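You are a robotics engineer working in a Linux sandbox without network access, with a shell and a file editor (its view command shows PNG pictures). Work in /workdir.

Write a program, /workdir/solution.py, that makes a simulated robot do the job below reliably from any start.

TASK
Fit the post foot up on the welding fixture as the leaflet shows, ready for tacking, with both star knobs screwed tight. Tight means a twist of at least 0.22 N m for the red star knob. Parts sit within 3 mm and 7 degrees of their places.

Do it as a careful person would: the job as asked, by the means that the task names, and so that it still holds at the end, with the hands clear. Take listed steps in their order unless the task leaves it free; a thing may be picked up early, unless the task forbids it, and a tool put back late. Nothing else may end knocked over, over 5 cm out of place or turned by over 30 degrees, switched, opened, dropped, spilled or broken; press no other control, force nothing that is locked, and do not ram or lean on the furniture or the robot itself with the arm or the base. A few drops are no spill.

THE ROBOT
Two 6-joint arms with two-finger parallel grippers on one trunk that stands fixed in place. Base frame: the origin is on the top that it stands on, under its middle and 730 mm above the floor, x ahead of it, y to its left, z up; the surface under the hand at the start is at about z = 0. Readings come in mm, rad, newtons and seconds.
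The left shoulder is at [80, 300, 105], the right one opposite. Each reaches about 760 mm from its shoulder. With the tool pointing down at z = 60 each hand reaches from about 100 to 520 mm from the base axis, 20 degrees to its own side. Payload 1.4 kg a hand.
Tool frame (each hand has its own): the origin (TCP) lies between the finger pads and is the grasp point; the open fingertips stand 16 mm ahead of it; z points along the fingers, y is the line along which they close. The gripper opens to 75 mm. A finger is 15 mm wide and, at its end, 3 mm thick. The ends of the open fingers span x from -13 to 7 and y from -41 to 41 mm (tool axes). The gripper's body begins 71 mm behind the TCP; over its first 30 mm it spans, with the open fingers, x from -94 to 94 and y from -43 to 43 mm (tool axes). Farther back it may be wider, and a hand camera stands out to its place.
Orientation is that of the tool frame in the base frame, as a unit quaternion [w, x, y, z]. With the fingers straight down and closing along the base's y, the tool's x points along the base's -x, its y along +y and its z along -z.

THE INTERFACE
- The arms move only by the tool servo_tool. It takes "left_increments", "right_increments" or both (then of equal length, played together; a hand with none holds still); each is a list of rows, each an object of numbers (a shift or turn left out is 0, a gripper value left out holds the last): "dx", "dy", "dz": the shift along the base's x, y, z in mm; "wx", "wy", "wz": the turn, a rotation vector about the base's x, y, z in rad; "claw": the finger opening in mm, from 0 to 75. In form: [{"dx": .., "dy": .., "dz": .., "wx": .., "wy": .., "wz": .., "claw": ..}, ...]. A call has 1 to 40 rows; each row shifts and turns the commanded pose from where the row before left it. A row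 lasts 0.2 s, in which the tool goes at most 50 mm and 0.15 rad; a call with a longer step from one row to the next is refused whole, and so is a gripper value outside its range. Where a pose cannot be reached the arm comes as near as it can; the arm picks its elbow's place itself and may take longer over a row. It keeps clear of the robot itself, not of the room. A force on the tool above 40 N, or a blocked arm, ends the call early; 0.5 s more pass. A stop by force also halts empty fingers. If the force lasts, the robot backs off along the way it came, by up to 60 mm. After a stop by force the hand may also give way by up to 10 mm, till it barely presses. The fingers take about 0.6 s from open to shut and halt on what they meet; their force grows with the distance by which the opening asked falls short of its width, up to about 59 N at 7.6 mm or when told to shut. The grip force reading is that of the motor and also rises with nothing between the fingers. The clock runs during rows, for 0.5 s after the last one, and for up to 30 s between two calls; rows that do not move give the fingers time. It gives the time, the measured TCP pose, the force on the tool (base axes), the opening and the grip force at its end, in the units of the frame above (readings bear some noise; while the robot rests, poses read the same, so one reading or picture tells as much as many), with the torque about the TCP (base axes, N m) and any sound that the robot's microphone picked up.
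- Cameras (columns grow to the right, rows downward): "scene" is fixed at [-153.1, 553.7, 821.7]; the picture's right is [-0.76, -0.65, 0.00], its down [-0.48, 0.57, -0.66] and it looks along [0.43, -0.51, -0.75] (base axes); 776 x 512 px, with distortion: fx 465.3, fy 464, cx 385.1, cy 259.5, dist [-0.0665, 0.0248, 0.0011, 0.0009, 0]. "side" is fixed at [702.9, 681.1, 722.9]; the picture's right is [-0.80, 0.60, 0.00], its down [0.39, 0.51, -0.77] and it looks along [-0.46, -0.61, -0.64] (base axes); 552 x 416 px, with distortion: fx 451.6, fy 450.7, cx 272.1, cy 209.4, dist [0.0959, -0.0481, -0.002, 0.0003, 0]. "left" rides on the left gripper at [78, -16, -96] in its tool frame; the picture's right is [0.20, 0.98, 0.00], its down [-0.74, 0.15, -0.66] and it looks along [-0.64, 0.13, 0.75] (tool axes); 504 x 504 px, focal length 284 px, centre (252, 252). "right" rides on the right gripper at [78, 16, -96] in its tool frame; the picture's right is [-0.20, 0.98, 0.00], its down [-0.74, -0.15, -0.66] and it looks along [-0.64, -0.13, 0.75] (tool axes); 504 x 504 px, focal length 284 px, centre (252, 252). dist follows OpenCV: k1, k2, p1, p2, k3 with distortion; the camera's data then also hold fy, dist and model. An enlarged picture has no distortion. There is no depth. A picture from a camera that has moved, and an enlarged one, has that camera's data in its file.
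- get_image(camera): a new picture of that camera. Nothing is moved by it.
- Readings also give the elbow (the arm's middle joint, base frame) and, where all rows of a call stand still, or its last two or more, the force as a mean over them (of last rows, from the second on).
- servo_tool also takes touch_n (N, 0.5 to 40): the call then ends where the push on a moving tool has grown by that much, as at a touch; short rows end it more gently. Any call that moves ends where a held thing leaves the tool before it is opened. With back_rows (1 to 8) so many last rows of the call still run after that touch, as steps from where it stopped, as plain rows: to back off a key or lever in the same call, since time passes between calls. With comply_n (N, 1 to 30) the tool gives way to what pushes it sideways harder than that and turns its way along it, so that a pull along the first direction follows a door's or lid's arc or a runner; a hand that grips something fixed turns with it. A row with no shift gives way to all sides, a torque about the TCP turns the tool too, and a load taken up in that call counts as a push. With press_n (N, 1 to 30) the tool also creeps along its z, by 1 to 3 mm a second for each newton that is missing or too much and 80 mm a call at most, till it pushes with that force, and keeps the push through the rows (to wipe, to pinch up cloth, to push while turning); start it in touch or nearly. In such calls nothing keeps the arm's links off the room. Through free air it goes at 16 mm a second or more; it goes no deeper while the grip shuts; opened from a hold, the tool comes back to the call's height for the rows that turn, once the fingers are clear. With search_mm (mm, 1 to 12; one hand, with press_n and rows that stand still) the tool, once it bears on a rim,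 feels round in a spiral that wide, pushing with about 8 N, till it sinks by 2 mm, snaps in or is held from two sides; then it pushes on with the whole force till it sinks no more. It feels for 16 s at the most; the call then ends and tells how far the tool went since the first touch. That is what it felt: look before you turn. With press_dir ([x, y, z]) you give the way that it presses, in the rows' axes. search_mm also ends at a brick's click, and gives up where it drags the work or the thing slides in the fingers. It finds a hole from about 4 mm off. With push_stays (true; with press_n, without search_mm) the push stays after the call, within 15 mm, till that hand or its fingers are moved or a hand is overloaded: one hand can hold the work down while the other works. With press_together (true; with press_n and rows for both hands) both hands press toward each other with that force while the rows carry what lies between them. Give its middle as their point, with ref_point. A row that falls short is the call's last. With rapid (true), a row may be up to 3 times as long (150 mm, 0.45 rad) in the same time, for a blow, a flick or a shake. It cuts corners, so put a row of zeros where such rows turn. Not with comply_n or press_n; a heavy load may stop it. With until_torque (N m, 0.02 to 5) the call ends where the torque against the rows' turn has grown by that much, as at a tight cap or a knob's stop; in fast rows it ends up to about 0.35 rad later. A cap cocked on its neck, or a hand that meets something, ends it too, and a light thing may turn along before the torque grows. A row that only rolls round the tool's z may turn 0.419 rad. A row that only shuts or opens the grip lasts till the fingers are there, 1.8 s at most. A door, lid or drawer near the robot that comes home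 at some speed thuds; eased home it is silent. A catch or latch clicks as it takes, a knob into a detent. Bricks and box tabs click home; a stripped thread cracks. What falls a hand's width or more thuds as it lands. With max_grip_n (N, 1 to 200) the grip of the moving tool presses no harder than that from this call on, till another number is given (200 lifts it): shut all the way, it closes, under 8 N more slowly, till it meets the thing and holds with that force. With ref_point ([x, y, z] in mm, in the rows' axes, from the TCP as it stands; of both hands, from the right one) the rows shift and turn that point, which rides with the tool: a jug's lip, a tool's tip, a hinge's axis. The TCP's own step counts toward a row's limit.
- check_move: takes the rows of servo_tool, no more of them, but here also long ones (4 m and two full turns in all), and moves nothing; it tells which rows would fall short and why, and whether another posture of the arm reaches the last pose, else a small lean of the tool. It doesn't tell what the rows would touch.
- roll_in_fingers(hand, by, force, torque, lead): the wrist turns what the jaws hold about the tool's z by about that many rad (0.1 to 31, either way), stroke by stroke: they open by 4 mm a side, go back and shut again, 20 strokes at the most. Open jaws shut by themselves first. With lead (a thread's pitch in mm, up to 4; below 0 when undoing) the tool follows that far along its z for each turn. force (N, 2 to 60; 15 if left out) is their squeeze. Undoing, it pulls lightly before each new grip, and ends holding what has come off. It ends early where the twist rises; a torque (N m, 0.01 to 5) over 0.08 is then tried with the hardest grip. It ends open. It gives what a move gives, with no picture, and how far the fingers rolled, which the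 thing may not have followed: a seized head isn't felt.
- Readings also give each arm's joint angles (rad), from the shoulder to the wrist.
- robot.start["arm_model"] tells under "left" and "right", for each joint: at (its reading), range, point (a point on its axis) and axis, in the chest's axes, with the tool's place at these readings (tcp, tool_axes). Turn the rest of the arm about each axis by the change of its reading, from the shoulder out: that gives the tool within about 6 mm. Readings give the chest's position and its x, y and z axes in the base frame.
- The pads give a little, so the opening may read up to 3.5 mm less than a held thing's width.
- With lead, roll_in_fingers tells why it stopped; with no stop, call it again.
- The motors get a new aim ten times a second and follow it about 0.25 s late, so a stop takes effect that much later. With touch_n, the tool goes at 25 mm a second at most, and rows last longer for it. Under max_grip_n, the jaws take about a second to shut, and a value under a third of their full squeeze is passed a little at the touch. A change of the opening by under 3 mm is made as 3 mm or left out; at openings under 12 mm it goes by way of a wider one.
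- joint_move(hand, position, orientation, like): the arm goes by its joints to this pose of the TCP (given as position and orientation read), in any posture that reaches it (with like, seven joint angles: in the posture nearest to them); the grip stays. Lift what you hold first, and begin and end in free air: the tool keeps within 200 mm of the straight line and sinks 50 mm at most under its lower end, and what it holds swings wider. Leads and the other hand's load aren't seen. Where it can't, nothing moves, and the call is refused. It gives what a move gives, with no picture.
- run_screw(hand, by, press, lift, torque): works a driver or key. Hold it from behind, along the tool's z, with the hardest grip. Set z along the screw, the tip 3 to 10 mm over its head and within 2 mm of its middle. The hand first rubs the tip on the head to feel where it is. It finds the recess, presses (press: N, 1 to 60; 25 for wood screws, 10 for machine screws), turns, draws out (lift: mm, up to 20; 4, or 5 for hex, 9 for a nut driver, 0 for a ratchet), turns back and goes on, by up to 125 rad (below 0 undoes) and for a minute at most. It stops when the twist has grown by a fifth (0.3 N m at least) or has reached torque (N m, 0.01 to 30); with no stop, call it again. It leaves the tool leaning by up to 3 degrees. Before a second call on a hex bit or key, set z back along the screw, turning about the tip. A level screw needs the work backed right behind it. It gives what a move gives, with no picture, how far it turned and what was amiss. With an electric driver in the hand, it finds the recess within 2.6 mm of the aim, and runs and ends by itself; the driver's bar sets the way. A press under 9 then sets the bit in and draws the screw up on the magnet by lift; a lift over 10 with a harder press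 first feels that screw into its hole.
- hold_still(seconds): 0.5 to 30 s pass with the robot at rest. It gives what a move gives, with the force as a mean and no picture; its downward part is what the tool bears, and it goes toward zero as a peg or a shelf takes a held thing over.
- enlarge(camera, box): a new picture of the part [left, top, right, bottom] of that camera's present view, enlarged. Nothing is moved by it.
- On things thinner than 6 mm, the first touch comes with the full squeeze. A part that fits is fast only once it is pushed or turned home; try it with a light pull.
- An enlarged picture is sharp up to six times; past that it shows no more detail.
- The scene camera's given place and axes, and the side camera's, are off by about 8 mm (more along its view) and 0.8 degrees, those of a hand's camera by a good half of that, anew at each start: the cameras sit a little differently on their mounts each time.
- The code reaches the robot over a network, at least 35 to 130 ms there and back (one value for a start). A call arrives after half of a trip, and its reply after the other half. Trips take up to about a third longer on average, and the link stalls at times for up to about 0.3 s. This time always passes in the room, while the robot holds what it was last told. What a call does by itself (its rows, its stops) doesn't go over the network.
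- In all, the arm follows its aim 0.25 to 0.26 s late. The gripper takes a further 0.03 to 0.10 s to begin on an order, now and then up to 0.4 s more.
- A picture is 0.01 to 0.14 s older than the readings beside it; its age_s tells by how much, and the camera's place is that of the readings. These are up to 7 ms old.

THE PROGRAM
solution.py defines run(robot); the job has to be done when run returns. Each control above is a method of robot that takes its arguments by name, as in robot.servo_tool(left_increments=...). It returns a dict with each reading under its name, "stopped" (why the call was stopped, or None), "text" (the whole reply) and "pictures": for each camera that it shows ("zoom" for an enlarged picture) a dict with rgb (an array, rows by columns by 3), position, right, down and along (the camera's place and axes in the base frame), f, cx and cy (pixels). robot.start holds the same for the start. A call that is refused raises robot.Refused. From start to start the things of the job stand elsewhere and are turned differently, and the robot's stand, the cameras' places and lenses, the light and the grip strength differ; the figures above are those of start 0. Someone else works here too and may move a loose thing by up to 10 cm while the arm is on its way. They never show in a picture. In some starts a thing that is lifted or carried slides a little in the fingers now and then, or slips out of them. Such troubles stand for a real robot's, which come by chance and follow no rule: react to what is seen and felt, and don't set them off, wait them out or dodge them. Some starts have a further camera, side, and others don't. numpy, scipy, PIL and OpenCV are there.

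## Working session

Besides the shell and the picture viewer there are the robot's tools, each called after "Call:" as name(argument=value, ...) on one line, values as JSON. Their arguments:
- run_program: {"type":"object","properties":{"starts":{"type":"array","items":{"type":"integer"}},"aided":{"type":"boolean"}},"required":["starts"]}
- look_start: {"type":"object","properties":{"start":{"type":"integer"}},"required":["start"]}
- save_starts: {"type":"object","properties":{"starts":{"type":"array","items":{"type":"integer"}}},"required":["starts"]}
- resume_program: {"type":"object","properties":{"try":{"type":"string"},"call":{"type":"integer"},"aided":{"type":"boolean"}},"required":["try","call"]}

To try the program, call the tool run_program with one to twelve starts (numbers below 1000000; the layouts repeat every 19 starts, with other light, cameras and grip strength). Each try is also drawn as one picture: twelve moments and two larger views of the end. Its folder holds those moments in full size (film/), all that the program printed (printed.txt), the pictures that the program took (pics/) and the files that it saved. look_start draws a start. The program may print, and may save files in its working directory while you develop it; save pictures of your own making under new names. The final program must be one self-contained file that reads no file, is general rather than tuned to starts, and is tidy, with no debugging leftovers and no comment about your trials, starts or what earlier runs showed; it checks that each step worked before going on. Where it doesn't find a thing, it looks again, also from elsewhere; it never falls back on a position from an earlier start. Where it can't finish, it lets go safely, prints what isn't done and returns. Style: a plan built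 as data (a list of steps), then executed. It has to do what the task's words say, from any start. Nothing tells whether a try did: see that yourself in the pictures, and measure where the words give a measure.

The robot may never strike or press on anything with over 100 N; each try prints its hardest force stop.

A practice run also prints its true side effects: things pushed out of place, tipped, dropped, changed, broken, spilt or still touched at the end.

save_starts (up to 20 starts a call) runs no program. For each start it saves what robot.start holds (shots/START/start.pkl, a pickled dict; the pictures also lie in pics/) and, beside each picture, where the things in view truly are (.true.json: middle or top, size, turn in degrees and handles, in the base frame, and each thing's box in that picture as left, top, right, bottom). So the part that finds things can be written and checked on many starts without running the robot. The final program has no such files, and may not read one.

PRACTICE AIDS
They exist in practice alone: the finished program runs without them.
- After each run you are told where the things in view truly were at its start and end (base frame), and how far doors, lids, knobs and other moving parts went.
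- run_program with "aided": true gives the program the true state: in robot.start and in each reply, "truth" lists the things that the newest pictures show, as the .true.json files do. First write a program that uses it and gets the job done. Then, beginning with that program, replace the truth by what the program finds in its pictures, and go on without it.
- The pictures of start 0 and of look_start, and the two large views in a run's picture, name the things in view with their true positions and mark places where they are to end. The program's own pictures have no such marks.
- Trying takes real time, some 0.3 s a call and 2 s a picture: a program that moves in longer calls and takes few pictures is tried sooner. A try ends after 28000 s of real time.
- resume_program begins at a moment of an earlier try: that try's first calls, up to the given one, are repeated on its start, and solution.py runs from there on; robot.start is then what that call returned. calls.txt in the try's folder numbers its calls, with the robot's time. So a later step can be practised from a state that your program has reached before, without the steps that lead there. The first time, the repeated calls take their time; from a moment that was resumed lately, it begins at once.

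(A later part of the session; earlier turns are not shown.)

```bash
cd /workdir && cat src/f_world.py src/g_arm.py
```

```text
# ---------------------------------------------------------------- what is known of the table

class Trouble(Exception):
    """Something did not go as meant; the step has to be looked at and tried anew."""
    weight = 1


class Missing(Trouble):
    """A part is nowhere to be seen."""
    weight = 4


class Blocked(Trouble):
    """An arm cannot get to a posture."""
    weight = .4

    def __init__(self, arm, q, why):
        super().__init__(f"the {arm.hand} arm {why}")
        self.arm, self.q = arm, q


class Thing:
    """A part or a piece of furniture at the pose T."""

    def __init__(self, shape, T, kind=None, name=None):
        self.shape, self.T, self.kind, self.name = shape, T, kind, name or kind.name
        self.holder, self.step, self.depth = None, None, 0.

    @property
    def middle(self):
        return apply(self.T, self.shape.middle)


class Relief:
    """A height map of things, grown by each of the margins, to test many points at once."""

    CORNER, CELL, SIZE, MARGINS = np.array([-150., -825.]), 1.5, (620, 1130), (1.5, 4.5, 9.)

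    def __init__(self, things):
        heights = np.full(self.SIZE, -99, np.float32)
        slabs = [apply(thing.T, piece) for thing in things for piece in thing.shape.pieces]
        for slab in sorted(slabs, key=lambda corners: corners[:, 2].max()):
            outline = cv2.convexHull(((slab[:, :2] - self.CORNER) / self.CELL * 16).astype(np.int32)[:, ::-1].copy())
            cv2.fillConvexPoly(heights, outline, float(slab[:, 2].max()), shift=4)
        self.bare, self.maps = np.maximum(heights, 0), []
        for margin in self.MARGINS:
            disc = cv2.getStructuringElement(cv2.MORPH_ELLIPSE, (2 * round(margin / self.CELL) + 1,) * 2)
            self.maps.append(cv2.dilate(self.bare, disc) + margin * .6)
        self.wide, plus = [self.maps[-1]], cv2.getStructuringElement(cv2.MORPH_CROSS, (3, 3))
        for square, diamond in ((25, 7), (11, 4)):
            self.wide.append(cv2.dilate(cv2.dilate(self.wide[-1], np.ones((square, square))), plus, iterations=diamond))

    def cells(self, points):
        cells = np.clip((points[..., :2] - self.CORNER) / self.CELL + .5, 0, np.array(self.SIZE) - 1).astype(np.int32)
        return cells[..., 0] * self.SIZE[1] + cells[..., 1]

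    def room(self, points):
        """For each point, how many of the margins it keeps."""
        index = self.cells(points)
        return sum((points[..., 2] > heights.ravel()[index]).astype(np.int8) for heights in self.maps)

    def height(self, points, width=0):
        """The greatest height within 9, 37 or 51 mm of each point, for the widths 0, 1 and 2."""
        return self.wide[width].ravel()[self.cells(points)]

    def ground(self, points):
        return self.bare.ravel()[self.cells(points)]


class World:
    def __init__(self):
        self.things, self.cell, self.kept = [], [], (None, None)
        self.unseen = 85.
        self.add(mast_shape(), SAME, name="mast")
        for hand in SIDE:
            self.add(Shape().prism(rectangle(76, 204), 0, 8).finish(), pose(shoulder(hand)), name="arm's foot")

    def add(self, shape, T, kind=None, name=None):
        self.things.append(Thing(shape, T, kind, name))
        return self.things[-1]

    @property
    def fixture(self):
        return self.cell[0].T

    def set_fixture(self, T):
        """The furniture and the walls keep their places round the fixture."""
        self.cell = self.cell or [self.add(shape, T, name=name) for shape, name in (
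            (FIXTURE, "fixture"), (FURNITURE, "furniture"), (walls_shape(), "walls"))]
        for thing in self.cell:
            thing.T = T

    def standing(self, without=None):
        return [thing for thing in self.things if thing.holder is None and thing is not without]

    def relief(self, without=None):
        things = self.standing(without)
        key = b"".join(thing.T.tobytes() for thing in things)
        if self.kept[0] != key:
            self.kept = key, Relief(things)
        return self.kept[1]

    def blockers(self, without=(), margin=0.):
        return [(thing.shape, thing.T, margin) for thing in self.things if thing not in without]

    def unveil(self, views, *things):
        """Let everything but these things stand in the way of the views."""
        for view in views:
            view.blockers = view.hands + self.blockers(things)
        return views


# ---------------------------------------------------------------- the arms

GRIP = 40
FOOT = (38, 102, 67)  # half depth, half width and height of the room round an arm's foot that no hand may enter
FELL_SHORT = "fell short of its aim"
ROW_KEYS = ("dx", "dy", "dz", "wx", "wy", "wz")
ERROR_SPREAD = np.r_[[6.] * 3, [1.5 * DEG] * 3, [2 * DEG] * 3, [3 * DEG, 5 * DEG], [4.] * 3, [.4 * DEG] * 3]


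@functools.lru_cache(None)
def hand_points(hand, opening):
    """Points all over the hand, and how many margins each has to keep."""
    fingers = fingers_shape(opening, 5.)
    tips = fingers.corners[fingers.corners[:, 2] > 0]
    camera = apply(MOUNTS[hand], list(itertools.product((-13, 13), (-13, 13), (-24, 1))))
    bracket = np.linspace((4, 0, -108), apply(MOUNTS[hand], (0, 0, -18)), 5)
    belly = list(itertools.product((-76, -56, -36, -16), (-24, 0, 24), (-66,)))
    points = np.r_[tips, fingers.samples[:, :3], body_shape(opening).samples[:, :3], belly, camera, bracket]
    points = points[(points[:, 2] > -125) | (points[:, 2] < -190)]
    return points, np.where(points[:, 2] < -25, 2, 1)


@functools.lru_cache(None)
def hand_hull(hand, opening):
    """The hand's outermost points, those of its camera, and some between them."""
    points = hand_points(hand, opening)[0]
    return np.r_[points[ConvexHull(points).vertices], points[points[:, 0] > 60], points[::11]]


class Arm:
    """One arm. Angles are those of the motors; poses are true ones, by the errors that calibration has found."""

    def __init__(self, robot, hand, world):
        self.robot, self.hand, self.world, self.other = robot, hand, world, None
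        self.load = self.grasp = self.meant = self.width = None
        self.set_errors(np.zeros(len(ERROR_SPREAD)))
        self.note(robot.start)
        self.command = self.reading
        self.barred = []
        self.home = joints(hand, pose(shoulder(hand)) @ turn(EZ, 8 * SIDE[hand]) @ shift(190, 0, 190) @ turn(EY, -20) @ DOWN)

    def set_errors(self, errors):
        """The errors are a nudge of the arm's foot, offsets of five joints, and a nudge of the camera."""
        foot = pose(shoulder(self.hand))
        self.errors, self.base = errors, nudge(foot, errors[:6]) @ inv(foot)
        self.offsets, self.mount = np.r_[0, errors[6:11]], nudge(MOUNTS[self.hand], errors[11:])

    def note(self, reply):
        self.reading = pose(reply[self.hand + "_position"], from_quaternion(reply[self.hand + "_orientation"]))
        self.q, self.opening = joints(self.hand, self.reading), reply[self.hand + "_gripper_width"]
        self.force, self.twist = np.array(reply[self.hand + "_contact_force"]), reply[self.hand + "_moment"][2]
        if self.load:
            self.load.T = self.tool() @ inv(self.grasp)

    def tool(self, q=None):
        return self.base @ forward(self.hand, (self.q if q is None else q) + self.offsets)

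    def solve(self, T):
        return joints(self.hand, inv(self.base) @ T) - self.offsets

    def camera_jacobian(self, q):
        """The camera's pose, and its nudge for each of the errors."""
        T, points, axes = chain(self.hand, q + self.offsets)
        T = self.base @ T
        camera = T @ self.mount
        points = np.r_[[apply(self.base, shoulder(self.hand))] * 3, apply(self.base, points[1:]), [camera[:3, 3]] * 3]
        axes = np.r_[np.eye(3), axes[1:] @ self.base[:3, :3].T, T[:3, :3].T]
        turns = np.c_[cross(axes, camera[:3, 3] - points), axes]
        return camera, np.r_[np.eye(3, 6), turns[:8], np.c_[T[:3, :3].T, np.zeros((3, 3))], turns[8:]].T

    def rods(self, q=None):
        """The foot, upper arm, forearm and wrist, and the hand lengthwise and across."""
        T, p, _ = chain(self.hand, self.q if q is None else q)
        p = apply(self.base, np.concatenate([p[..., :5, :], apply(T, [(0, 0, -25), (-70, 0, -85), (70, 0, -100)])], -2))
        return [Rod(p[..., i, :], p[..., i + 1, :], radius) for i, radius in ((0, 49), (1, 36), (2, 44), (3, 40), (4, 50), (6, 45))]

    def blockers(self, margin=2.):
        T, opening = self.tool(), round(self.opening)
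        return [(fingers_shape(opening), T, margin), (body_shape(opening), T, margin)] + [
            (rod, SAME, margin + 5) for rod in self.rods()[:3]]

    def clearance(self, q, opening, others, extra=None):
        """For each of a stack of postures, by how much the arm keeps clear of itself and the feet, and of the other arm's rods."""
        hull, rods = hand_hull(self.hand, round(opening)), self.rods(q)
        true = apply(self.tool(q), hull if extra is None else np.r_[hull, extra[::len(extra) // 20 + 1]])
        both = np.concatenate([true, apply(self.base @ forward(self.hand, q), hull)], 1)
        links = np.concatenate([np.linspace(rod.a, rod.b, 4, axis=1)[:, 1:] for rod in rods[1:4]], 1)
        apart = [np.minimum(rod.distance(true).min(1), rod.distance(links).min(1) - 40) - margin
                 for rod, margin in zip(others, (12, 40, 40, 35, 40, 40))]
        feet = (np.abs(np.abs(both) - shoulder("left")) - FOOT).max(2).min(1)
        return np.min([rod.distance(both).min(1) for rod in rods[:2]] + [feet], 0), np.min(apart, 0)

    def room(self, q, opening, relief, others=None, extra=None, spare=8):
        """For each of a stack of postures, the margins that the arm keeps: 0 is too few, 3 is all.
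        The other arm is at home unless its rods are given."""
        points, needed = hand_points(self.hand, round(opening))
        if extra is not None:
            points, needed = np.r_[points, extra], np.r_[needed, np.ones(len(extra), int)]
        kept = relief.room(apply(self.tool(q).astype(np.float32), points.astype(np.float32)))
        near = np.minimum(*self.clearance(q, opening, others or self.other.rods(self.other.home), extra))
        links = np.concatenate([np.linspace(rod.a, rod.b, 5, axis=1)[:, 1:] for rod in self.rods(q)[1:4]], 1)
        clear = (kept >= needed).all(1) & (links[..., 2] > relief.height(links, 1 + (spare > 0)) + 35).all(1)
        return np.minimum(kept.min(1), np.digitize(near - spare, (0, 6, 12))) * clear

    def strain(self, *postures):
        """The cost of postures by their nearness to the joints' stops and to where the arm could not get."""
        margin = np.min([slack(q) for q in postures], 0)
        barred = np.any([np.abs(q - bar).max(-1) < .25 for q in postures for bar in self.barred], 0)
        return np.where(margin > .045, .08 / (np.abs(margin) + .02) + 8 * barred, np.inf)

    def refuges(self, relief):
        """The home posture, and those farther to the arm's own side for which there is room."""
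        q = self.home + np.outer([0, 35, 70], [SIDE[self.hand] * DEG, 0, 0, 0, 0, 0])
        return list(q[:1 + int(np.cumprod(self.room(q[1:], 75, relief) == 3).sum())])

    # -------- moving

    def call(self, control, **arguments):
        try:
            reply = getattr(self.robot, control)(**arguments)
        except self.robot.Refused as refusal:
            raise Trouble(f"{control} was refused: {refusal}")
        self.note(reply)
        self.other.note(reply)
        return reply

    def send(self, path, claw=None, **options):
        """Play a row for each posture of the path; why it was stopped, if it was."""
        if not np.isfinite(path).all():
            raise Blocked(self, self.aim, "cannot reach a pose")
        rows = []
        for target in forward(self.hand, np.array(path)):
            d = gap(self.command, target)
            count = int(max(norm(d[:3]) / 48, norm(d[3:]) / .145) / (3 if options.get("rapid") else 1)) + 1
            step = np.r_[(d[:3] / count).round(1), (d[3:] / count).round(3)]
            for _ in range(count):
                rows.append(dict(zip(ROW_KEYS, step.tolist())))
                self.command = nudge(self.command, step)
        if claw is not None:
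            rows[min(len(rows) - 1, 4)]["claw"] = float(np.clip(claw, 0, 75))
        for first in range(0, len(rows), 40):
            reply = self.call("servo_tool", **{self.hand + "_increments": rows[first:first + 40]}, **options)
            stopped = reply["stopped"] or "out of reach" in reply["text"] and FELL_SHORT
            if stopped or first + 40 >= len(rows) and norm(gap(self.command, self.reading)[:3]) > 40:
                note("SHORT", [l[:60] for l in reply["text"].split("\n") if "row" in l and not stopped])
                self.command = self.reading
                return stopped or FELL_SHORT

    @property
    def aim(self):
        return joints(self.hand, self.command)

    def line(self, start, end, step=12.):
        """Postures along the straight line between two postures, without the first."""
        A = self.tool(start)
        d = gap(A, self.tool(end))
        count = int(max(norm(d[:3]), norm(d[3:]) * 200) / step) + 1
        path = self.solve(np.array([nudge(A, d * (i + 1) / count) for i in range(count)]))
        return list(np.where(slack(path)[:, None] > 0, path, np.linspace(start, end, count + 1)[1:]))

    def friction(self, q):
        """The angles by which friction holds the joints back from their aims."""
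        reach = norm(forward(self.hand, q)[:2, 3] - shoulder(self.hand)[:2]) * (1 + .7 * (self.load.kind.mass if self.load else 0))
        return (np.array([5.5, 8, 11, 9, 15, 14.5]) + reach * np.array([0, .036, .022, .014, 0, 0])) / 1000

    def shake(self, q, swings=7):
        """A dying swing round a posture, from just over the joints' friction to under it."""
        swing = self.friction(q) * [1, 1, -1, 1, 1, 1]
        return [q + swing * size * (-1) ** i for i, size in enumerate(np.linspace(1.25, .55, swings)) for _ in range(2)] + [q]

    def dip(self, high, low):
        """Rise to one posture and sink to a lower one, each joint pushed past its friction; the miss."""
        push = self.friction(high) * np.where(low < high - .004, -1, 1)
        self.follow([high - 1.4 * push] * 3 + list(np.linspace(high, low, 4)[1:] + push))
        return gap(forward(self.hand, low), self.reading)

    def ahead(self, path):
        """The path from its second posture on, with each joint's aim ahead by its friction."""
        return list(path + .8 * self.friction(path[0]) * np.tanh(np.gradient(path, axis=0) / .002))[1:]

    def creep(self, q):
        """Land at a posture, keeping closely to the straight line there."""
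        self.follow(self.ahead(np.array([self.aim] + self.line(self.aim, q, 4.))) + [q], landing=True)

    def trace(self, tools, **options):
        """Take the hand closely through poses; why it was stopped, if it was."""
        return self.send(self.ahead(self.solve(np.array(tools))), **options)

    def roll(self, centre, start, end, pace=7, lead=0., **options):
        """Turn the hand about the z of the pose centre from one angle to another, by pace degrees a row."""
        angles = np.linspace(start, end, int(abs(end - start) / pace) + 3)
        return self.trace([centre @ shift(z=lead * (angle - start) / 360) @ turn(EZ, angle) for angle in angles], **options)

    def sweep(self, centre, opening):
        """The least and the greatest angle to which the hand is free to roll about the z of the pose centre."""
        ends, relief = [], self.world.relief()
        others = self.other.rods(self.other.refuges(relief)[-1])
        for side in (-1, 1):
            q = self.solve(centre @ np.array([turn(EZ, side * angle) for angle in range(5, 250, 5)]))
            free = slack(q) > .06
            free[free] = self.room(q[free], opening, relief, others) > 0 if free.any() else []
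            ends.append(5 * side * int(np.argmin(np.r_[free, False])))
        return ends

    def allow_for(self, miss):
        """Take it that the arm will miss its next aims by as much."""
        self.command = nudge(self.command, miss)

    def glide(self, q, step=12., claw=None, landing=False, free=True):
        """Go straight to a posture."""
        if not slack(q) > -.02:
            raise Blocked(self, self.aim, "cannot reach a pose")
        self.follow(self.line(self.aim, q, step), claw, landing, free)

    def follow(self, path, claw=None, landing=False, free=True):
        """A landing ends in a dying shake that frees the joints from their friction.
        What a free hand is then still off is its sag, for which later moves allow."""
        stopped = self.send(path + self.shake(path[-1]) if landing else path, claw)
        if stopped == FELL_SHORT:
            raise Blocked(self, path[-1], stopped)
        if stopped:
            raise Trouble(f"the {self.hand} arm was {stopped}")
        if landing:
            self.miss = gap(self.command, self.reading)
            self.allow_for(self.miss * free * (1 if norm(self.miss[:3]) > 2.5 else .5))

    def set_claw(self, opening):
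        """Work the fingers alone; 0 shuts them on what is between them."""
        self.call("servo_tool", **{self.hand + "_increments": [{"claw": float(min(opening, 75))}, {}]}, max_grip_n=GRIP)

    def settle(self, q, within=1.2, step=12., claw=None):
        for _ in range(4):
            self.glide(q, step, claw, landing=True)
            if norm(self.miss[:3]) < within and norm(self.miss[3:]) < .01 * within:
                return

    def raised(self, q, height):
        """The posture up to that much straight above q; where the reach ends, the shoulder lifts the rest."""
        T = self.tool(q)
        for share in (1, .75, .5, .25, 0):
            above = self.solve(shift(z=height * share) @ T) if share else q.copy()
            if slack(above) > .02 and above[2] > min(q[2] - .1, .8) or not share:
                above[1] -= height * (1 - share) / max(norm(T[:2, 3] - shoulder(self.hand)[:2]), 150)
                return above

    def route(self, start, goal, opening, tight):
        """A path up, across and down that clears all known things, if there is one.
        A tight one may come as near to the arms as its ends are."""
        relief, others = self.world.relief(), self.other.rods()
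        held = apply(inv(self.grasp), self.load.shape.corners) if self.load else None
        spare = min(np.min(self.clearance(np.array([start, goal]), opening, others, held)), 0) - 3 if tight else 6
        points = hand_points(self.hand, round(opening))[0]
        points = points if held is None else np.r_[points, held]
        for up, down in sorted(itertools.product((0, 25, 50, 85, 130, 190), repeat=2), key=sum):
            a, b = self.raised(start, up), self.raised(goal, down)
            dense = np.linspace(a, b, int(np.abs(b - a).max() / .02) + 2)
            placed = apply(self.tool(dense), points)
            travelled = np.linalg.norm(placed[:, 0] - placed[0, 0], axis=1)
            to_go = np.linalg.norm(placed[:, 0] - placed[-1, 0], axis=1)
            needed = np.minimum(np.minimum(travelled, to_go) * .4, 16)
            above = (placed[..., 2] - np.maximum(relief.height(placed), self.world.unseen)).min(1)
            if (above > needed).all() and slack(dense).min() > min(slack(start), slack(goal), 0) - .01 and self.room(dense, opening, relief, others, held, spare).all():
                break
        else:
            return None
        pace = .1 if self.load else .14
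        count = int(1.4 * max(np.abs(b - a).max(), np.abs(b - a)[3:].sum() / 1.5) / pace) + 2
        across = [a + (b - a) * (1 - math.cos(math.pi * (i + 1) / count)) / 2 for i in range(count)]
        return (self.line(start, a, 20.) + [a] if up else []) + across + ([b] + self.line(b, goal, 15.) if down else [])

    def go(self, q, claw=None, landing=False):
        """Go to a posture by a clear path, if need be by way of the home posture."""
        drawn_in = [np.r_[yaw, self.home[1:]] for yaw in (self.aim[0], q[0])]
        for tight, stops in itertools.product((False, True), ([q], [self.home, q], drawn_in + [q])):
            legs = [self.route(a, b, claw or self.opening, tight) for a, b in zip([self.aim] + stops, stops)]
            if all(legs):
                return self.follow(sum(legs, []), claw, landing)
        raise Blocked(self, q, "has no clear path")

    def travel(self, q, claw=None, landing=False):
        """Go to a posture; the other arm draws back as far as is needed."""
        if not slack(q) > -.02:
            raise Blocked(self, self.aim, "cannot reach a pose")
        for spare in (25, 90):
            with contextlib.suppress(Blocked):
                self.other.make_way(np.r_[np.linspace(self.raised(self.aim, 60), self.raised(q, 60), 12)[2:], [q]], spare)
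                return self.go(q, claw, landing)
        self.go(q, claw, landing)

    def make_way(self, way, spare=25):
        """Draw back, unless the hand is loaded, until the other arm has so much to spare in the postures of its way."""
        places = [self.aim] + self.refuges(self.world.relief()) * (not self.load)
        best = np.argmax([min(self.other.clearance(way, 75, self.rods(q))[1].min(), spare) for q in places])
        if np.abs(places[best] - self.aim).max() > .1:
            self.go(places[best], claw=75)

    def withdraw(self):
        if np.abs(self.aim - self.home)[1:].max() > .1 or (self.aim - self.home)[0] * SIDE[self.hand] < -.1:
            self.travel(self.home, claw=None if self.load else 75)

    # -------- looking

    def watch(self, points):
        """Go where the camera shows these points past the other hand, unless it does so already."""
        point, screens = points.mean(0), self.other.blockers(0.)
        turns = np.array(list(itertools.product(np.array([-20, 0, 25, 50]) * SIDE[self.hand], [0], [0], range(-30, 11, 10),
                                                range(-60, 61, 10), range(-110, 111, 10))))
        q = np.r_[[self.aim], self.home + turns * DEG]
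        tools = self.tool(q)
        sight = unit(apply(np.linalg.inv(tools @ self.mount), [point])[:, 0])
        cost = np.linalg.norm(sight - unit([0, -.42, 1]), axis=1) + np.abs(q - self.home) @ [.06, .1, .1, .11, .17, .03]
        cost += np.maximum(210 - np.linalg.norm(tools[:, :2, 3] - point[:2], axis=1), 0) / 120 + 9 * (slack(q) < .1)
        cost[0] -= .2
        best = np.argsort(cost)[:400]
        q, cost, others = q[best], cost[best], self.other.rods()
        cost += np.maximum(40 - self.clearance(q, 75, others)[1], 0) / 30 + 9 * (self.room(q, 75, self.world.relief(), others) < 3)
        best = np.argsort(cost)[:100]
        for i in best:
            eye = (self.tool(q[i]) @ self.mount)[:3, 3]
            cost[i] += np.any([shape.hides(apply(inv(T), points), apply(inv(T), eye)) for shape, T, _ in screens], 0).mean()
        best = q[best[cost[best].argmin()]]
        if np.abs(best - self.aim).max() > .01:
            with contextlib.suppress(Blocked):
                self.go(best, claw=75)

    def look(self, point=None, span=None):
        """A picture from this hand; given a point, enlarged to show a span of so many millimetres round it."""
        camera = self.tool() @ self.mount
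        local = apply(inv(camera), point) if point is not None else None
        half = 252 if local is None else int(np.clip(142 * span / max(local[2], 1), 45, 252))
        if half > 235:
            reply = self.robot.get_image(camera=self.hand)
        else:
            u, v = np.clip(local[:2] / local[2] * 284 + 252, half, 504 - half).astype(int).tolist()
            reply = self.robot.enlarge(camera=self.hand, box=[u - half, v - half, u + half, v + half])
        view = View(next(iter(reply["pictures"].values())))
        view.arm, view.q, view.opening, view.T = self, self.q, self.opening, camera
        view.other_q, view.other_opening = self.other.q, self.other.opening
        view.hands = view.blockers = self.blockers() + self.other.blockers(3.)
        return view
```

```bash
cd /workdir && cat src/d_parts.py src/e_vision.py
```

```text
# ---------------------------------------------------------------- the parts, the furniture and the hand

UPRIGHT = pose(R=np.array([EY, EZ, EX]).T)
PEG = [(2.6, -13), (4.2, -11.4), (4.2, 0)]
DECK = 24.
# Colours, as the logarithms of red and of blue over green.
GREEN, YELLOW, BLUE, RED, WOOD = (-.75, -.52), (.3, -1.9), (-.5, .65), (1.15, -.15), (.28, -.37)


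def box(x0, x1, y0, y1):
    return np.array([(x0, y0), (x1, y0), (x1, y1), (x0, y1)], float)


def tab(y):
    return [(y - 7, 0), (y - 7, -5.5), (y - 5.5, -7), (y + 5.5, -7), (y + 7, -5.5), (y + 7, 0)]


def plate(outline, pieces, pairs=()):
    """A 5 mm plate standing in the y-z plane; each of the pairs is a piece that it has on both sides."""
    pieces = list(pieces) + [np.array(piece) * [side, 1] for piece in pairs for side in (1, -1)]
    return Shape().prism(np.array(outline, float), -2.5, 2.5, pieces=pieces, frame=UPRIGHT)


def gusset_shape():
    body = [(-14, 0), (14, 0), (14, 32), (4.3, 32), (-14, 7)]
    return plate(body[:1] + tab(0) + body[1:], [body, tab(0)])


def cheek_shape():
    horn = [(30, 48.3), (28.3, 50), (21.7, 50), (20, 48.3), (20, 25)]
    middle = [(14, 25), (14, 48.3), (12.3, 50)]
    return plate(mirrored(tab(16) + [(30, 0)] + horn + middle), [box(-30, 30, 0, 25), mirrored(middle)],
                 [tab(16), horn + [(30, 25)]])


def web_shape():
    middle, top = [(10.3, 0), (12, 1.7), (12, 25)], [(7, 50), (7, 57.5), (5.5, 59)]
    leg = [(18, 25), (18, 1.7), (19.7, 0), (23.3, 0), (25, 1.7)]
    return plate(mirrored(middle + leg + [(25, 50)] + top), [box(-25, 25, 25, 50), mirrored(middle), mirrored(top)],
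                 [leg + [(25, 25)]])


def sole_shape():
    holes = [hole for s in (1, -1) for hole in (circle(5.6, 0, 60 * s), rectangle(6, 15, 0, 35 * s),
                                                rectangle(6, 15, 15, 16 * s), rectangle(6, 15, -15, 16 * s))]
    return Shape().prism(rectangle(50, 160), 0, 8, holes)


def crown_shape():
    return Shape().prism(rectangle(50, 70), 0, 6, [circle(11.3)] + [rectangle(15.3, 6.2, 0, y) for y in (17, -17)])


def knob_shape():
    ring = circle(1, sides=60)
    star = ring * (16.3 + 1.75 * np.cos((np.arange(60) + .5) * math.pi / 5))[:, None]
    shape = Shape().lathe([(10, 0), (10, 9.3)])
    for outline, z, up in ((star, 9.3, -1), (star, 20.3, 1), (star - 1.64 * ring, 22.2, 1)):
        shape.rim(outline, z, up)
    for z, up in ((0, -1), (22.2, 1)):
        shape.rim(circle(4.3), z, up, hole=True)
    for first in (0, 10, 20):
        shape.piece(star[np.array([-3, -1, 0, 2, 27, 29, 30, 32]) + first], 9.3, 20.3)
    shape.piece(circle(14.7, sides=12), 9.3, 21.6)
    return shape


def pipe_shape():
    shape = Shape().lathe([(9.2, 0), (10.6, 1.4), (10.6, 83.6), (9.2, 85)])
    shape.rim(circle(7.8), 85, 1, hole=True)
    shape.rim(circle(7.8), 0, -1, hole=True)
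    return shape


def fixture_shape():
    shape = Shape(2.).prism(rectangle(156, 336), -16.3, 0)
    for i, j in itertools.product(range(-2, 3), range(-5, 6)):
        if (i, abs(j)) == (0, 3):
            shape.lathe([(4, 0), (4, 41.3), (3, 42.5)], 0, 30 * j)
        else:
            shape.rim(circle(4.8, 30 * i, 30 * j, 14), 0, 1, hole=True)
        if (abs(i), abs(j)) in ((0, 2), (0, 4), (1, 1)):
            shape.rim(circle(8.74, 30 * i, 30 * j), 0, 1, hole=True)
    return shape.finish()


def furniture_shape():
    """The wooden holders that are screwed to the table round the fixture, in the fixture's frame."""
    holders = [(-60, 40, 230, 440, 20), (98, 112, 190, 350, 13), (-55, 45, -445, -225, 18), (102.3, 127.7, -435, -175, 14)]
    shape = Shape(2.)
    for *sides, height in holders:
        shape.prism(box(*sides), -DECK, height - DECK)
    for x, y in itertools.product((-36, 16), (265, 320)):
        shape.rim(circle(5.2, x, y, 14), 20 - DECK, 1, hole=True)
    for x0, x1, y0, y1, _ in holders + [(0, 0, -168, 168, 0)]:
        for y in (y0 - 11, y1 + 11):
            shape.prism(rectangle(23.5, 22, (x0 + x1) / 2, y), -DECK, 3 - DECK)
            shape.piece(circle(4.5, (x0 + x1) / 2, y, 6), -DECK, 6 - DECK)
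    return shape.finish()


def walls_shape():
    """The room's walls along the far side and the right end of the table, in the fixture's frame."""
    shape = Shape()
    shape.piece(box(-400, 900, -1100, -625), -DECK, 900)
    shape.piece(box(460, 900, -1100, 1100), -DECK, 900)
    return shape.finish()


def mast_shape():
    shape = Shape().lathe([(51, 0), (51, 40)])
    for x0, x1, half, height in ((-34, 34, 34, 58), (-30, 30, 30, 118), (-55, 18, 22, 200), (-140, -15, 22, 450)):
        shape.piece(box(x0, x1, -half, half), 0, height)
    return shape.finish()


class Kind:
    """A sort of part: its shape and colour, into how many like turns it divides about its z, which of its
    directions can point up when it lies free, its grips as (closing axis, width, points between the pads),
    and whether it is the same upside down."""

    def __init__(self, name, shape, colour, turns, ups, grips, flips=False):
        self.name, self.shape, self.colour, self.grips = name, shape.finish(), colour, grips
        self.round, self.symmetries = turns == 24, yaws(turns)
        self.skin = np.r_[shape.corners, shape.edges(np.array([900., 0, 0]))[::4, :3], shape.samples[::6, :3]]
        cloud = np.random.default_rng(0).uniform(shape.low, shape.high, (400, 3))
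        self.core = cloud[shape.distance(cloud) < -1.5][:60]
        self.mass = 7.8e-6 * np.prod(shape.high - shape.low) * np.mean(shape.distance(cloud) < 0)
        self.ups = unit(ups)
        self.rests = [self.resting(up) for up in self.ups]
        self.tumbles = [self.resting((turn(EZ, round_) @ turn(EY, tilt))[:3, 2]) for tilt in range(0, 91 if flips else 181, 18)
                        for round_ in np.arange(0, 360 / turns, 22.5 / max(math.sin(tilt * DEG), .06))]

    def resting(self, up):
        """The pose in which this direction points up and the part touches the table."""
        T = pose(R=align(up, EZ))
        return shift(z=-apply(T, self.shape.corners)[:, 2].min()) @ T


BAR = Kind("rest bar", Shape().prism(rectangle(77.6, 15.1), 0, 13.8).lathe(PEG, 30).lathe(PEG, -30), None, 2, [EZ, EY, -EZ],
           [(EY, 16, [(x, 0, 7.5) for x in (-18, 0, 18)]), (EZ, 14, [(x, 0, 7) for x in (-12, 0, 12)]),
            (EY, 8.4, [(x, 0, -7) for x in (-30, 30)])])
POST = Kind("heel post", Shape().lathe(PEG).lathe([(10, 0), (10, 22)]).lathe([(3.1, 22), (3.1, 26.3), (1.4, 28)]),
            GREEN, 24, [EZ, EX, (-.57, 0, -.82)], [(EY, 20, [(0, 0, z) for z in (4, 11, 17)])])
PIN = Kind("locating pin", Shape().lathe(PEG).lathe([(10, 0), (10, 14)]).lathe([(5.1, 14), (5.1, 26), (2.5, 34)]),
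           YELLOW, 24, [EZ, EX, (-.94, 0, -.35)], [(EY, 20, [(0, 0, z) for z in (3, 8)]), (EY, 10.2, [(0, 0, 22)])])
SOLE = Kind("sole plate", sole_shape(), None, 2, [EZ], [(EX, 50, [(0, y, 4) for y in (-8, 0, 8)])], True)
STRAP = Kind("clamp strap", Shape().prism(box(-11, 11, -21, 39), 0, 11.8, [circle(4.7), circle(3.9, 0, 30)]), BLUE, 1,
             [EZ, EX], [(EX, 22, [(0, y, 6) for y in (-8, 8, 22)]), (EZ, 12, [(0, y, 6) for y in (-12, 15)])], True)
KNOB = Kind("star knob", knob_shape(), RED, 6, [EZ, -EZ, EY, (0, -.8, .6)],
            [(EY, 31, [(0, 0, 15)]), (EX, 36, [(0, 0, 15)])])
GUSSET = Kind("gusset plate", gusset_shape(), None, 1, [EX, -EX],
              [(EX, 5, [(0, 8, 22), (0, 5, 14), (0, -3, 10)]), (EY, 28, [(0, 0, 5.4)])])
CHEEK = Kind("cheek plate", cheek_shape(), None, 2, [EX],
             [(EX, 5, [(0, 0, 38), (0, 0, 28), (0, 20, 14), (0, -20, 14)]), (EY, 60, [(0, 0, 12), (0, 0, 24)]),
              (EZ, 50, [(0, 0, 25)])])
WEB = Kind("web plate", web_shape(), None, 2, [EX],
           [(EX, 5, [(0, 0, 52), (0, 0, 46), (0, -14, 41), (0, 14, 41)]), (EY, 50, [(0, 0, 12), (0, 0, 26)]),
            (EZ, 59, [(0, 0, 29.5)])])
CROWN = Kind("crown plate", crown_shape(), None, 2, [EZ], [(EX, 50, [(0, y, 3) for y in (-10, 0, 10)])], True)
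PIPE = Kind("socket pipe", pipe_shape(), None, 24, [EZ, EX], [(EY, 21.2, [(0, 0, z) for z in (22, 42, 66, 74)])], True)
FIXTURE, FURNITURE, PEGS = fixture_shape(), furniture_shape(), Shape().lathe(PEG, 30).lathe(PEG, -30).finish()

FINGER = [(14, 6, -6.4, -.1, 2.8), (-13.5, 6, -29.7, .75, 7.5), (-40, 6.2, -53.7, 2.55, 18.5), (-57, 10, -69, 2.5, 22)]
MOUNTS = {hand: pose((78.4, -16.2 * s, -96.2), orthonormal(np.array(
    [[.203 * s, .979, 0], [-.7383, .1528 * s, -.657], [-.6432, .1335 * s, .754]]).T)) for hand, s in SIDE.items()}


@functools.lru_cache(None)
def fingers_shape(opening, spacing=2., sections=4):
    """Both fingers, from their sections (z, front x, back x, inner face, outer face)."""
    shape = Shape(spacing)
    for side in (1, -1):
        shape.loft([[(x, side * (opening / 2 + y), z) for x, y in ((front, inner), (front, outer), (back, outer), (back, inner))]
                    for z, front, back, inner, outer in FINGER[:sections]])
    return shape.finish()


@functools.lru_cache(None)
def body_shape(opening):
    """The hand behind its fingers."""
    shape, half = Shape(16.), opening / 2
    for x0, x1, y0, y1, z0, z1 in ((-98, 12, half, half + 22, -71, -57), (-98, 12, -half - 22, -half, -71, -57),
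                                   (-94, 4, -46, 46, -90, -66), (-96, -14, -32, 32, -195, -90)):
        shape.prism(box(x0, x1, y0, y1), z0, z1)
    return shape.finish()


def leaflet_shape(width=420., length=297., lean=27.):
    """The leaflet's stand, with its origin in the middle of the board's foot."""
    board = turn(EY, lean - 90)
    strips = [box(s, s + length / 24, -width / 2, width / 2) for s in np.arange(24) * length / 24]
    shape = Shape(5.).prism(box(0, length, -width / 2, width / 2), -2, 0, pieces=strips, frame=board)
    shape.piece(box(length * math.sin(lean * DEG), 185, -width / 2, width / 2), 0, 150)
    return shape.finish()


LEAFLET = leaflet_shape()


# ---------------------------------------------------------------- pictures and model fitting

def sample(image, uv):
    """The image's values at pixel places of any shape."""
    flat = uv.reshape(-1, 2).astype(np.float32)
    count = len(flat)
    grid = np.zeros((count // 1024 + 1, 1024, 2), np.float32)
    grid.reshape(-1, 2)[:count] = flat
    values = cv2.remap(image, grid, None, cv2.INTER_LINEAR, borderMode=cv2.BORDER_CONSTANT, borderValue=0)
    return values.reshape(-1, *image.shape[2:])[:count].reshape(uv.shape[:-1] + image.shape[2:])


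class View:
    """One picture with its lens, the camera's pose T, and the things in the way as (shape, pose, margin)."""

    def __init__(self, picture):
        self.rgb, self.f = np.ascontiguousarray(picture["rgb"], np.uint8), float(picture["f"])
        self.centre = np.array([picture["cx"], picture["cy"]], float) - .5
        if "dist" in picture:
            lens = np.array([[self.f, 0, self.centre[0]], [0, picture.get("fy", self.f), self.centre[1]], [0, 0, 1]])
            even = np.array([[self.f, 0, self.centre[0]], [0, self.f, self.centre[1]], [0, 0, 1]])
            self.rgb = cv2.undistort(self.rgb, lens, np.array(picture["dist"], float), None, even)
        axes = np.array([picture["right"], picture["down"], picture["along"]], float).T
        self.told = pose(picture["position"], orthonormal(axes))
        self.T, self.size, self.blockers, self.bare = self.told, np.array(self.rgb.shape[1::-1]), [], None

    @property
    def eye(self):
        return self.T[:3, 3]

    def pixels(self, points):
        local = self.T[:3, :3].T @ (points.reshape(-1, 3) - self.eye).T
        uv = local[:2] * (self.f / np.maximum(local[2], 1e-3)) + self.centre[:, None]
        return uv.T.reshape(points.shape[:-1] + (2,))

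    def rays(self, uv):
        flat = (np.asarray(uv, float) - self.centre) / self.f
        return unit(np.concatenate([flat, np.ones_like(flat[..., :1])], -1) @ self.T[:3, :3].T)

    def on_level(self, uv, z):
        rays = self.rays(uv)
        return self.eye + rays * (z - self.eye[2]) / np.minimum(rays[..., 2:], -1e-3)

    def scale(self, point):
        """Pixels to the millimetre at this point."""
        return self.f / max((point - self.eye) @ self.T[:3, 2], 1.)

    def covers(self, points, border=3):
        uv = self.pixels(points)
        return ((uv > border) & (uv < self.size - 1 - border)).all(-1)

    def sees(self, points, blockers=None):
        seen = self.covers(points)
        blockers = self.blockers if blockers is None else blockers
        if seen.any() and blockers:
            ray = points[seen].mean(0) - self.eye
            size = np.linalg.norm(points[seen] - self.eye - ray, axis=1).max()
            middles = np.array([T[:3, :3] @ shape.middle + T[:3, 3] for shape, T, _ in blockers]) - self.eye
            t = np.linspace(0, 1, 25)[:, None]
            clear = (np.linalg.norm(middles - t[..., None] * ray, axis=2) - size * t).min(0) - norm(ray) / 48
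            for (shape, T, margin), clearance in zip(blockers, clear):
                if clearance < shape.radius + margin and seen.any():
                    back = inv(T)
                    seen[seen] = ~shape.hides(apply(back, points[seen]), apply(back, self.eye), margin)
        return seen

    @functools.lru_cache(8)
    def slopes(self):
        """Gradients of brightness and two colour differences, in units of the least that counts as an edge."""
        tone = cv2.LUT(self.rgb, (255 * ((np.arange(256) + 6) / 261) ** .7).astype(np.float32))
        mix = np.array([[.33, .34, .33], [.45, -.45, 0], [.25, .25, -.5]], np.float32)
        tone = cv2.GaussianBlur(cv2.transform(tone, mix), (0, 0), .9)
        gx, gy = cv2.Sobel(tone, -1, 1, 0, scale=.125), cv2.Sobel(tone, -1, 0, 1, scale=.125)
        floor = max(.9, 3.2 * float(np.percentile(np.linalg.norm(gx[::3, ::3], axis=2), 40)))
        return gx / floor, gy / floor

    @functools.lru_cache(8)
    def coloured(self, colour):
        """Which pixels have this colour."""
        logs = np.log(cv2.blur(self.rgb, (3, 3)).astype(np.float32) + 4)
        tint = logs[..., ::2] - logs[..., 1:2]
        tint -= np.median(tint[::5, ::5], axis=(0, 1)).clip(-.2, .2)
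        along = tint @ unit(colour).astype(np.float32)
        return (along > .42 * norm(colour)) & (along > .92 * np.linalg.norm(tint, axis=2))

    def hidden(self, blockers):
        """Which pixels look at the table through one of the blockers."""
        grid = np.dstack(np.meshgrid(*(np.linspace(4, size - 5, 100) for size in self.size))).reshape(-1, 2)
        coarse = ~self.sees(self.on_level(grid, 0.), blockers).reshape(100, 100)
        return cv2.dilate(cv2.resize(coarse.astype(np.uint8), tuple(self.size.tolist())), np.ones((5, 5))) > 0

    @functools.lru_cache(14)
    def grain(self, sigma):
        """Each pixel's edge direction as a doubled angle, about 1 long on a clear edge, smeared over sigma pixels."""
        gx, gy = self.slopes()
        xx, yy, xy = dot(gx, gx), dot(gy, gy), dot(gx, gy)
        energy = xx + yy
        around = cv2.GaussianBlur(energy, (0, 0), 2)
        field = np.dstack([xx - yy, 2 * xy]) / (.5 * energy + .7 * around + 1.2)[..., None]
        return cv2.GaussianBlur(field, (0, 0), sigma) * math.hypot(1, sigma / 1.6)

    def peaks(self, uv, normals, reach):
        """Edges across each normal within reach pixels: their offsets, and weights from 0 to 1."""
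        steps = np.arange(-math.ceil(reach) - 1, math.ceil(reach) + 1.5)
        places = uv[:, None] + normals[:, None] * steps[:, None]
        gx, gy = (sample(g, places) for g in self.slopes())
        nx, ny = normals[:, 0, None, None], normals[:, 1, None, None]
        across, along = np.linalg.norm(gx * nx + gy * ny, axis=2), np.linalg.norm(gx * ny - gy * nx, axis=2)
        before, here, after = across[:, :-2], across[:, 1:-1], across[:, 2:]
        strength = np.maximum(here - 1.3 * along[:, 1:-1], 0) * (here >= before) * (here > after)
        offsets = steps[1:-1] + np.clip(.5 * (before - after) / np.minimum(before - 2 * here + after, -1e-6), -.5, .5)
        return offsets, strength ** 2 / (strength ** 2 + 1.) * (strength > .35)


class Outline:
    """The edges of a group of shapes that one view shows, in the frame of the pose T that carries the group."""

    def __init__(self, view, group, T, most=700):
        self.view, rows = view, []
        for shape, place in group:
            whole = T @ place
            edges = shape.edges(apply(inv(whole), view.eye))
            edges = edges[view.covers(apply(whole, edges[:, :3]))]
            R = place[:3, :3].T
            rows.append(np.c_[apply(place, edges[:, :3]), edges[:, 3:6] @ R, edges[:, 6:9] @ R, edges[:, 9]])
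        rows = np.concatenate(rows)
        stride = len(rows) // (2 * most) + 1
        rows = rows[::stride]
        own = [(shape, T @ place, 0.) for shape, place in group]
        rows = rows[view.sees(apply(T, rows[:, :3] + .35 * rows[:, 6:9]), own + view.blockers)]
        self.points, self.steps, self.outward, self.outer = rows[:, :3], rows[:, 3:6], rows[:, 6:9], rows[:, 9] > 0
        self.stride = stride

    def project(self, T):
        """Pixel places, normals and lengths of the edge points."""
        uv = self.view.pixels(apply(T, self.points))
        along = (self.view.pixels(apply(T, self.points + .1 * self.steps)) - uv) * 10
        length = np.linalg.norm(along, axis=1) + 1e-9
        return uv, np.c_[along[:, 1], -along[:, 0]] / length[:, None], np.minimum(length * self.stride, 15)

    def jacobian(self, T, normals):
        """How far each point moves along its normal for a nudge of T."""
        view, points = self.view, apply(T, self.points)
        local = (points - view.eye) @ view.T[:3, :3]
        push = np.c_[normals, -dot(normals, local[:, :2]) / local[:, 2]] * view.f / local[:, 2:] @ view.T[:3, :3].T
        return np.c_[push, cross(points - T[:3, 3], push)]

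    def scores(self, T, nudges, blur):
        """How well the edges lie on the picture's for each of many nudges of T."""
        if not len(self.points):
            return np.zeros(len(nudges))
        uv, normals, length = self.project(T)
        pick = slice(None, None, len(uv) // 160 + 1)
        arms = self.points[pick] @ T[:3, :3].T
        spins = (nudges[:, 3:] @ SPIN.reshape(3, 9)).reshape(-1, 3, 3)
        moved = arms @ (np.eye(3) - spins + spins @ spins / 2) + (T[:3, 3] + nudges[:, None, :3])
        field = sample(self.view.grain(2 ** (round(2 * math.log2(max(blur, .7))) / 2)), self.view.pixels(moved))
        nx, ny = normals[pick].T
        agreement = np.clip(field[..., 0] * (nx * nx - ny * ny) + field[..., 1] * 2 * nx * ny, -.3, 1)
        weight = length[pick] * np.where(self.outer[pick], 1, .7)
        return agreement @ weight / weight.sum()


class Fit:
    """A fitted pose T, the share of its edges found, their length in pixels, and the information on the pose."""

    def __init__(self, T, share=0., length=0., information=np.zeros((6, 6))):
        self.T, self.share, self.length, self.information, self.merit = T, share, length, information, share


def spread(shift_mm, turn_degrees, R=np.eye(3)):
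    """The covariance of a nudge, from its deviations along and about the axes R."""
    deviations = np.r_[np.ones(3) * shift_mm, np.ones(3) * turn_degrees * DEG]
    axes = np.kron(np.eye(2), R)
    return axes @ np.diag(deviations ** 2) @ axes.T


def refine(views, group, T, expected, covariance, reaches=(5, 3)):
    """Pull the pose T of a group of shapes onto the views' edges, held toward the expected pose."""
    prior, fit = np.linalg.inv(covariance), Fit(T)
    for round_, reach in enumerate(reaches):
        last = round_ == len(reaches) - 1
        found = []
        for view in views:
            outline = Outline(view, group, T)
            if len(outline.points):
                uv, normals, length = outline.project(T)
                found.append((outline.jacobian(T, normals), length, *view.peaks(uv, normals, reach),
                              np.where(outline.outer, 1, .6)))
        if not found:
            return Fit(T)
        J, length, offsets, weights, worth = (np.concatenate(x) for x in zip(*found))
        d, pull = np.zeros(6), gap(T, expected)
        for width in np.geomspace(reach / 2, .7 if last else reach / 4, 6):
            miss = offsets - (J @ d)[:, None]
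            likely = weights * np.exp(-.5 * (miss / width) ** 2)
            weight = likely.sum(1) / (likely.sum(1) + .25) * length / 30 / max(.45, width / 2) ** 2
            mean = (likely * miss).sum(1) / (likely.sum(1) + 1e-9)
            information = J.T @ (J * weight[:, None])
            d = d + np.linalg.solve(information + prior, J.T @ (weight * mean) + prior @ (pull - d))
        T = nudge(T, d)
        hit = (weights * np.exp(-.5 * ((offsets - (J @ d)[:, None]) / 1.2) ** 2)).max(1)
        fit = Fit(T, float(hit @ (length * worth) / (length @ worth)), float(hit @ length), information)
    return fit


def surprise(T, expected, covariance):
    """The squared number of deviations by which T is off the expected pose."""
    d = gap(expected, T)
    return float(d @ np.linalg.solve(covariance, d))


NOISE = np.clip(np.random.default_rng(1).normal(size=(1500, 6)), -2.5, 2.5)


def locate(views, group, expected, covariance, tries=3):
    """Search round the expected pose as far as the covariance allows, then refine; the best fit."""
    outlines = [o for o in (Outline(view, group, expected) for view in views) if len(o.points) > 5]
    if not outlines:
        return Fit(expected)
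    root = np.linalg.cholesky(covariance)
    motion = np.concatenate([o.jacobian(expected, o.project(expected)[1]) for o in outlines]) @ root
    _, sizes, modes = np.linalg.svd(motion / math.sqrt(len(motion)), full_matrices=False)
    seeds = [np.zeros(6)]
    if sizes[0] > 1.2:
        blur = max(1., np.prod(np.maximum(sizes[:3], 1)) ** (1 / 3) / 3.2)
        cloud = NOISE * 1.15 * np.where(sizes > .6 * blur, 1, 0)
        score = sum(o.scores(expected, cloud @ modes @ root.T, blur) for o in outlines) / len(outlines)
        score = score - .004 * dot(cloud, cloud)
        seeds = []
        for _ in range(tries):
            best = cloud[np.argmax(score)]
            score = np.where(np.linalg.norm((cloud - best) * sizes, axis=1) < 1.6 * blur, -9, score)
            width = blur
            while width > 1.5:
                near = best + NOISE[:300] * np.minimum(width / np.maximum(sizes, 1e-6), .7) * .8
                width /= 2
                rating = sum(o.scores(expected, near @ modes @ root.T, width) for o in outlines) / len(outlines)
                best = near[np.argmax(rating - .004 * dot(near, near))]
            seeds.append(best @ modes @ root.T)
    fits = [refine(views, group, nudge(expected, seed), expected, covariance) for seed in seeds]
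    return max(fits, key=lambda fit: fit.share - .004 * surprise(fit.T, expected, covariance))
```

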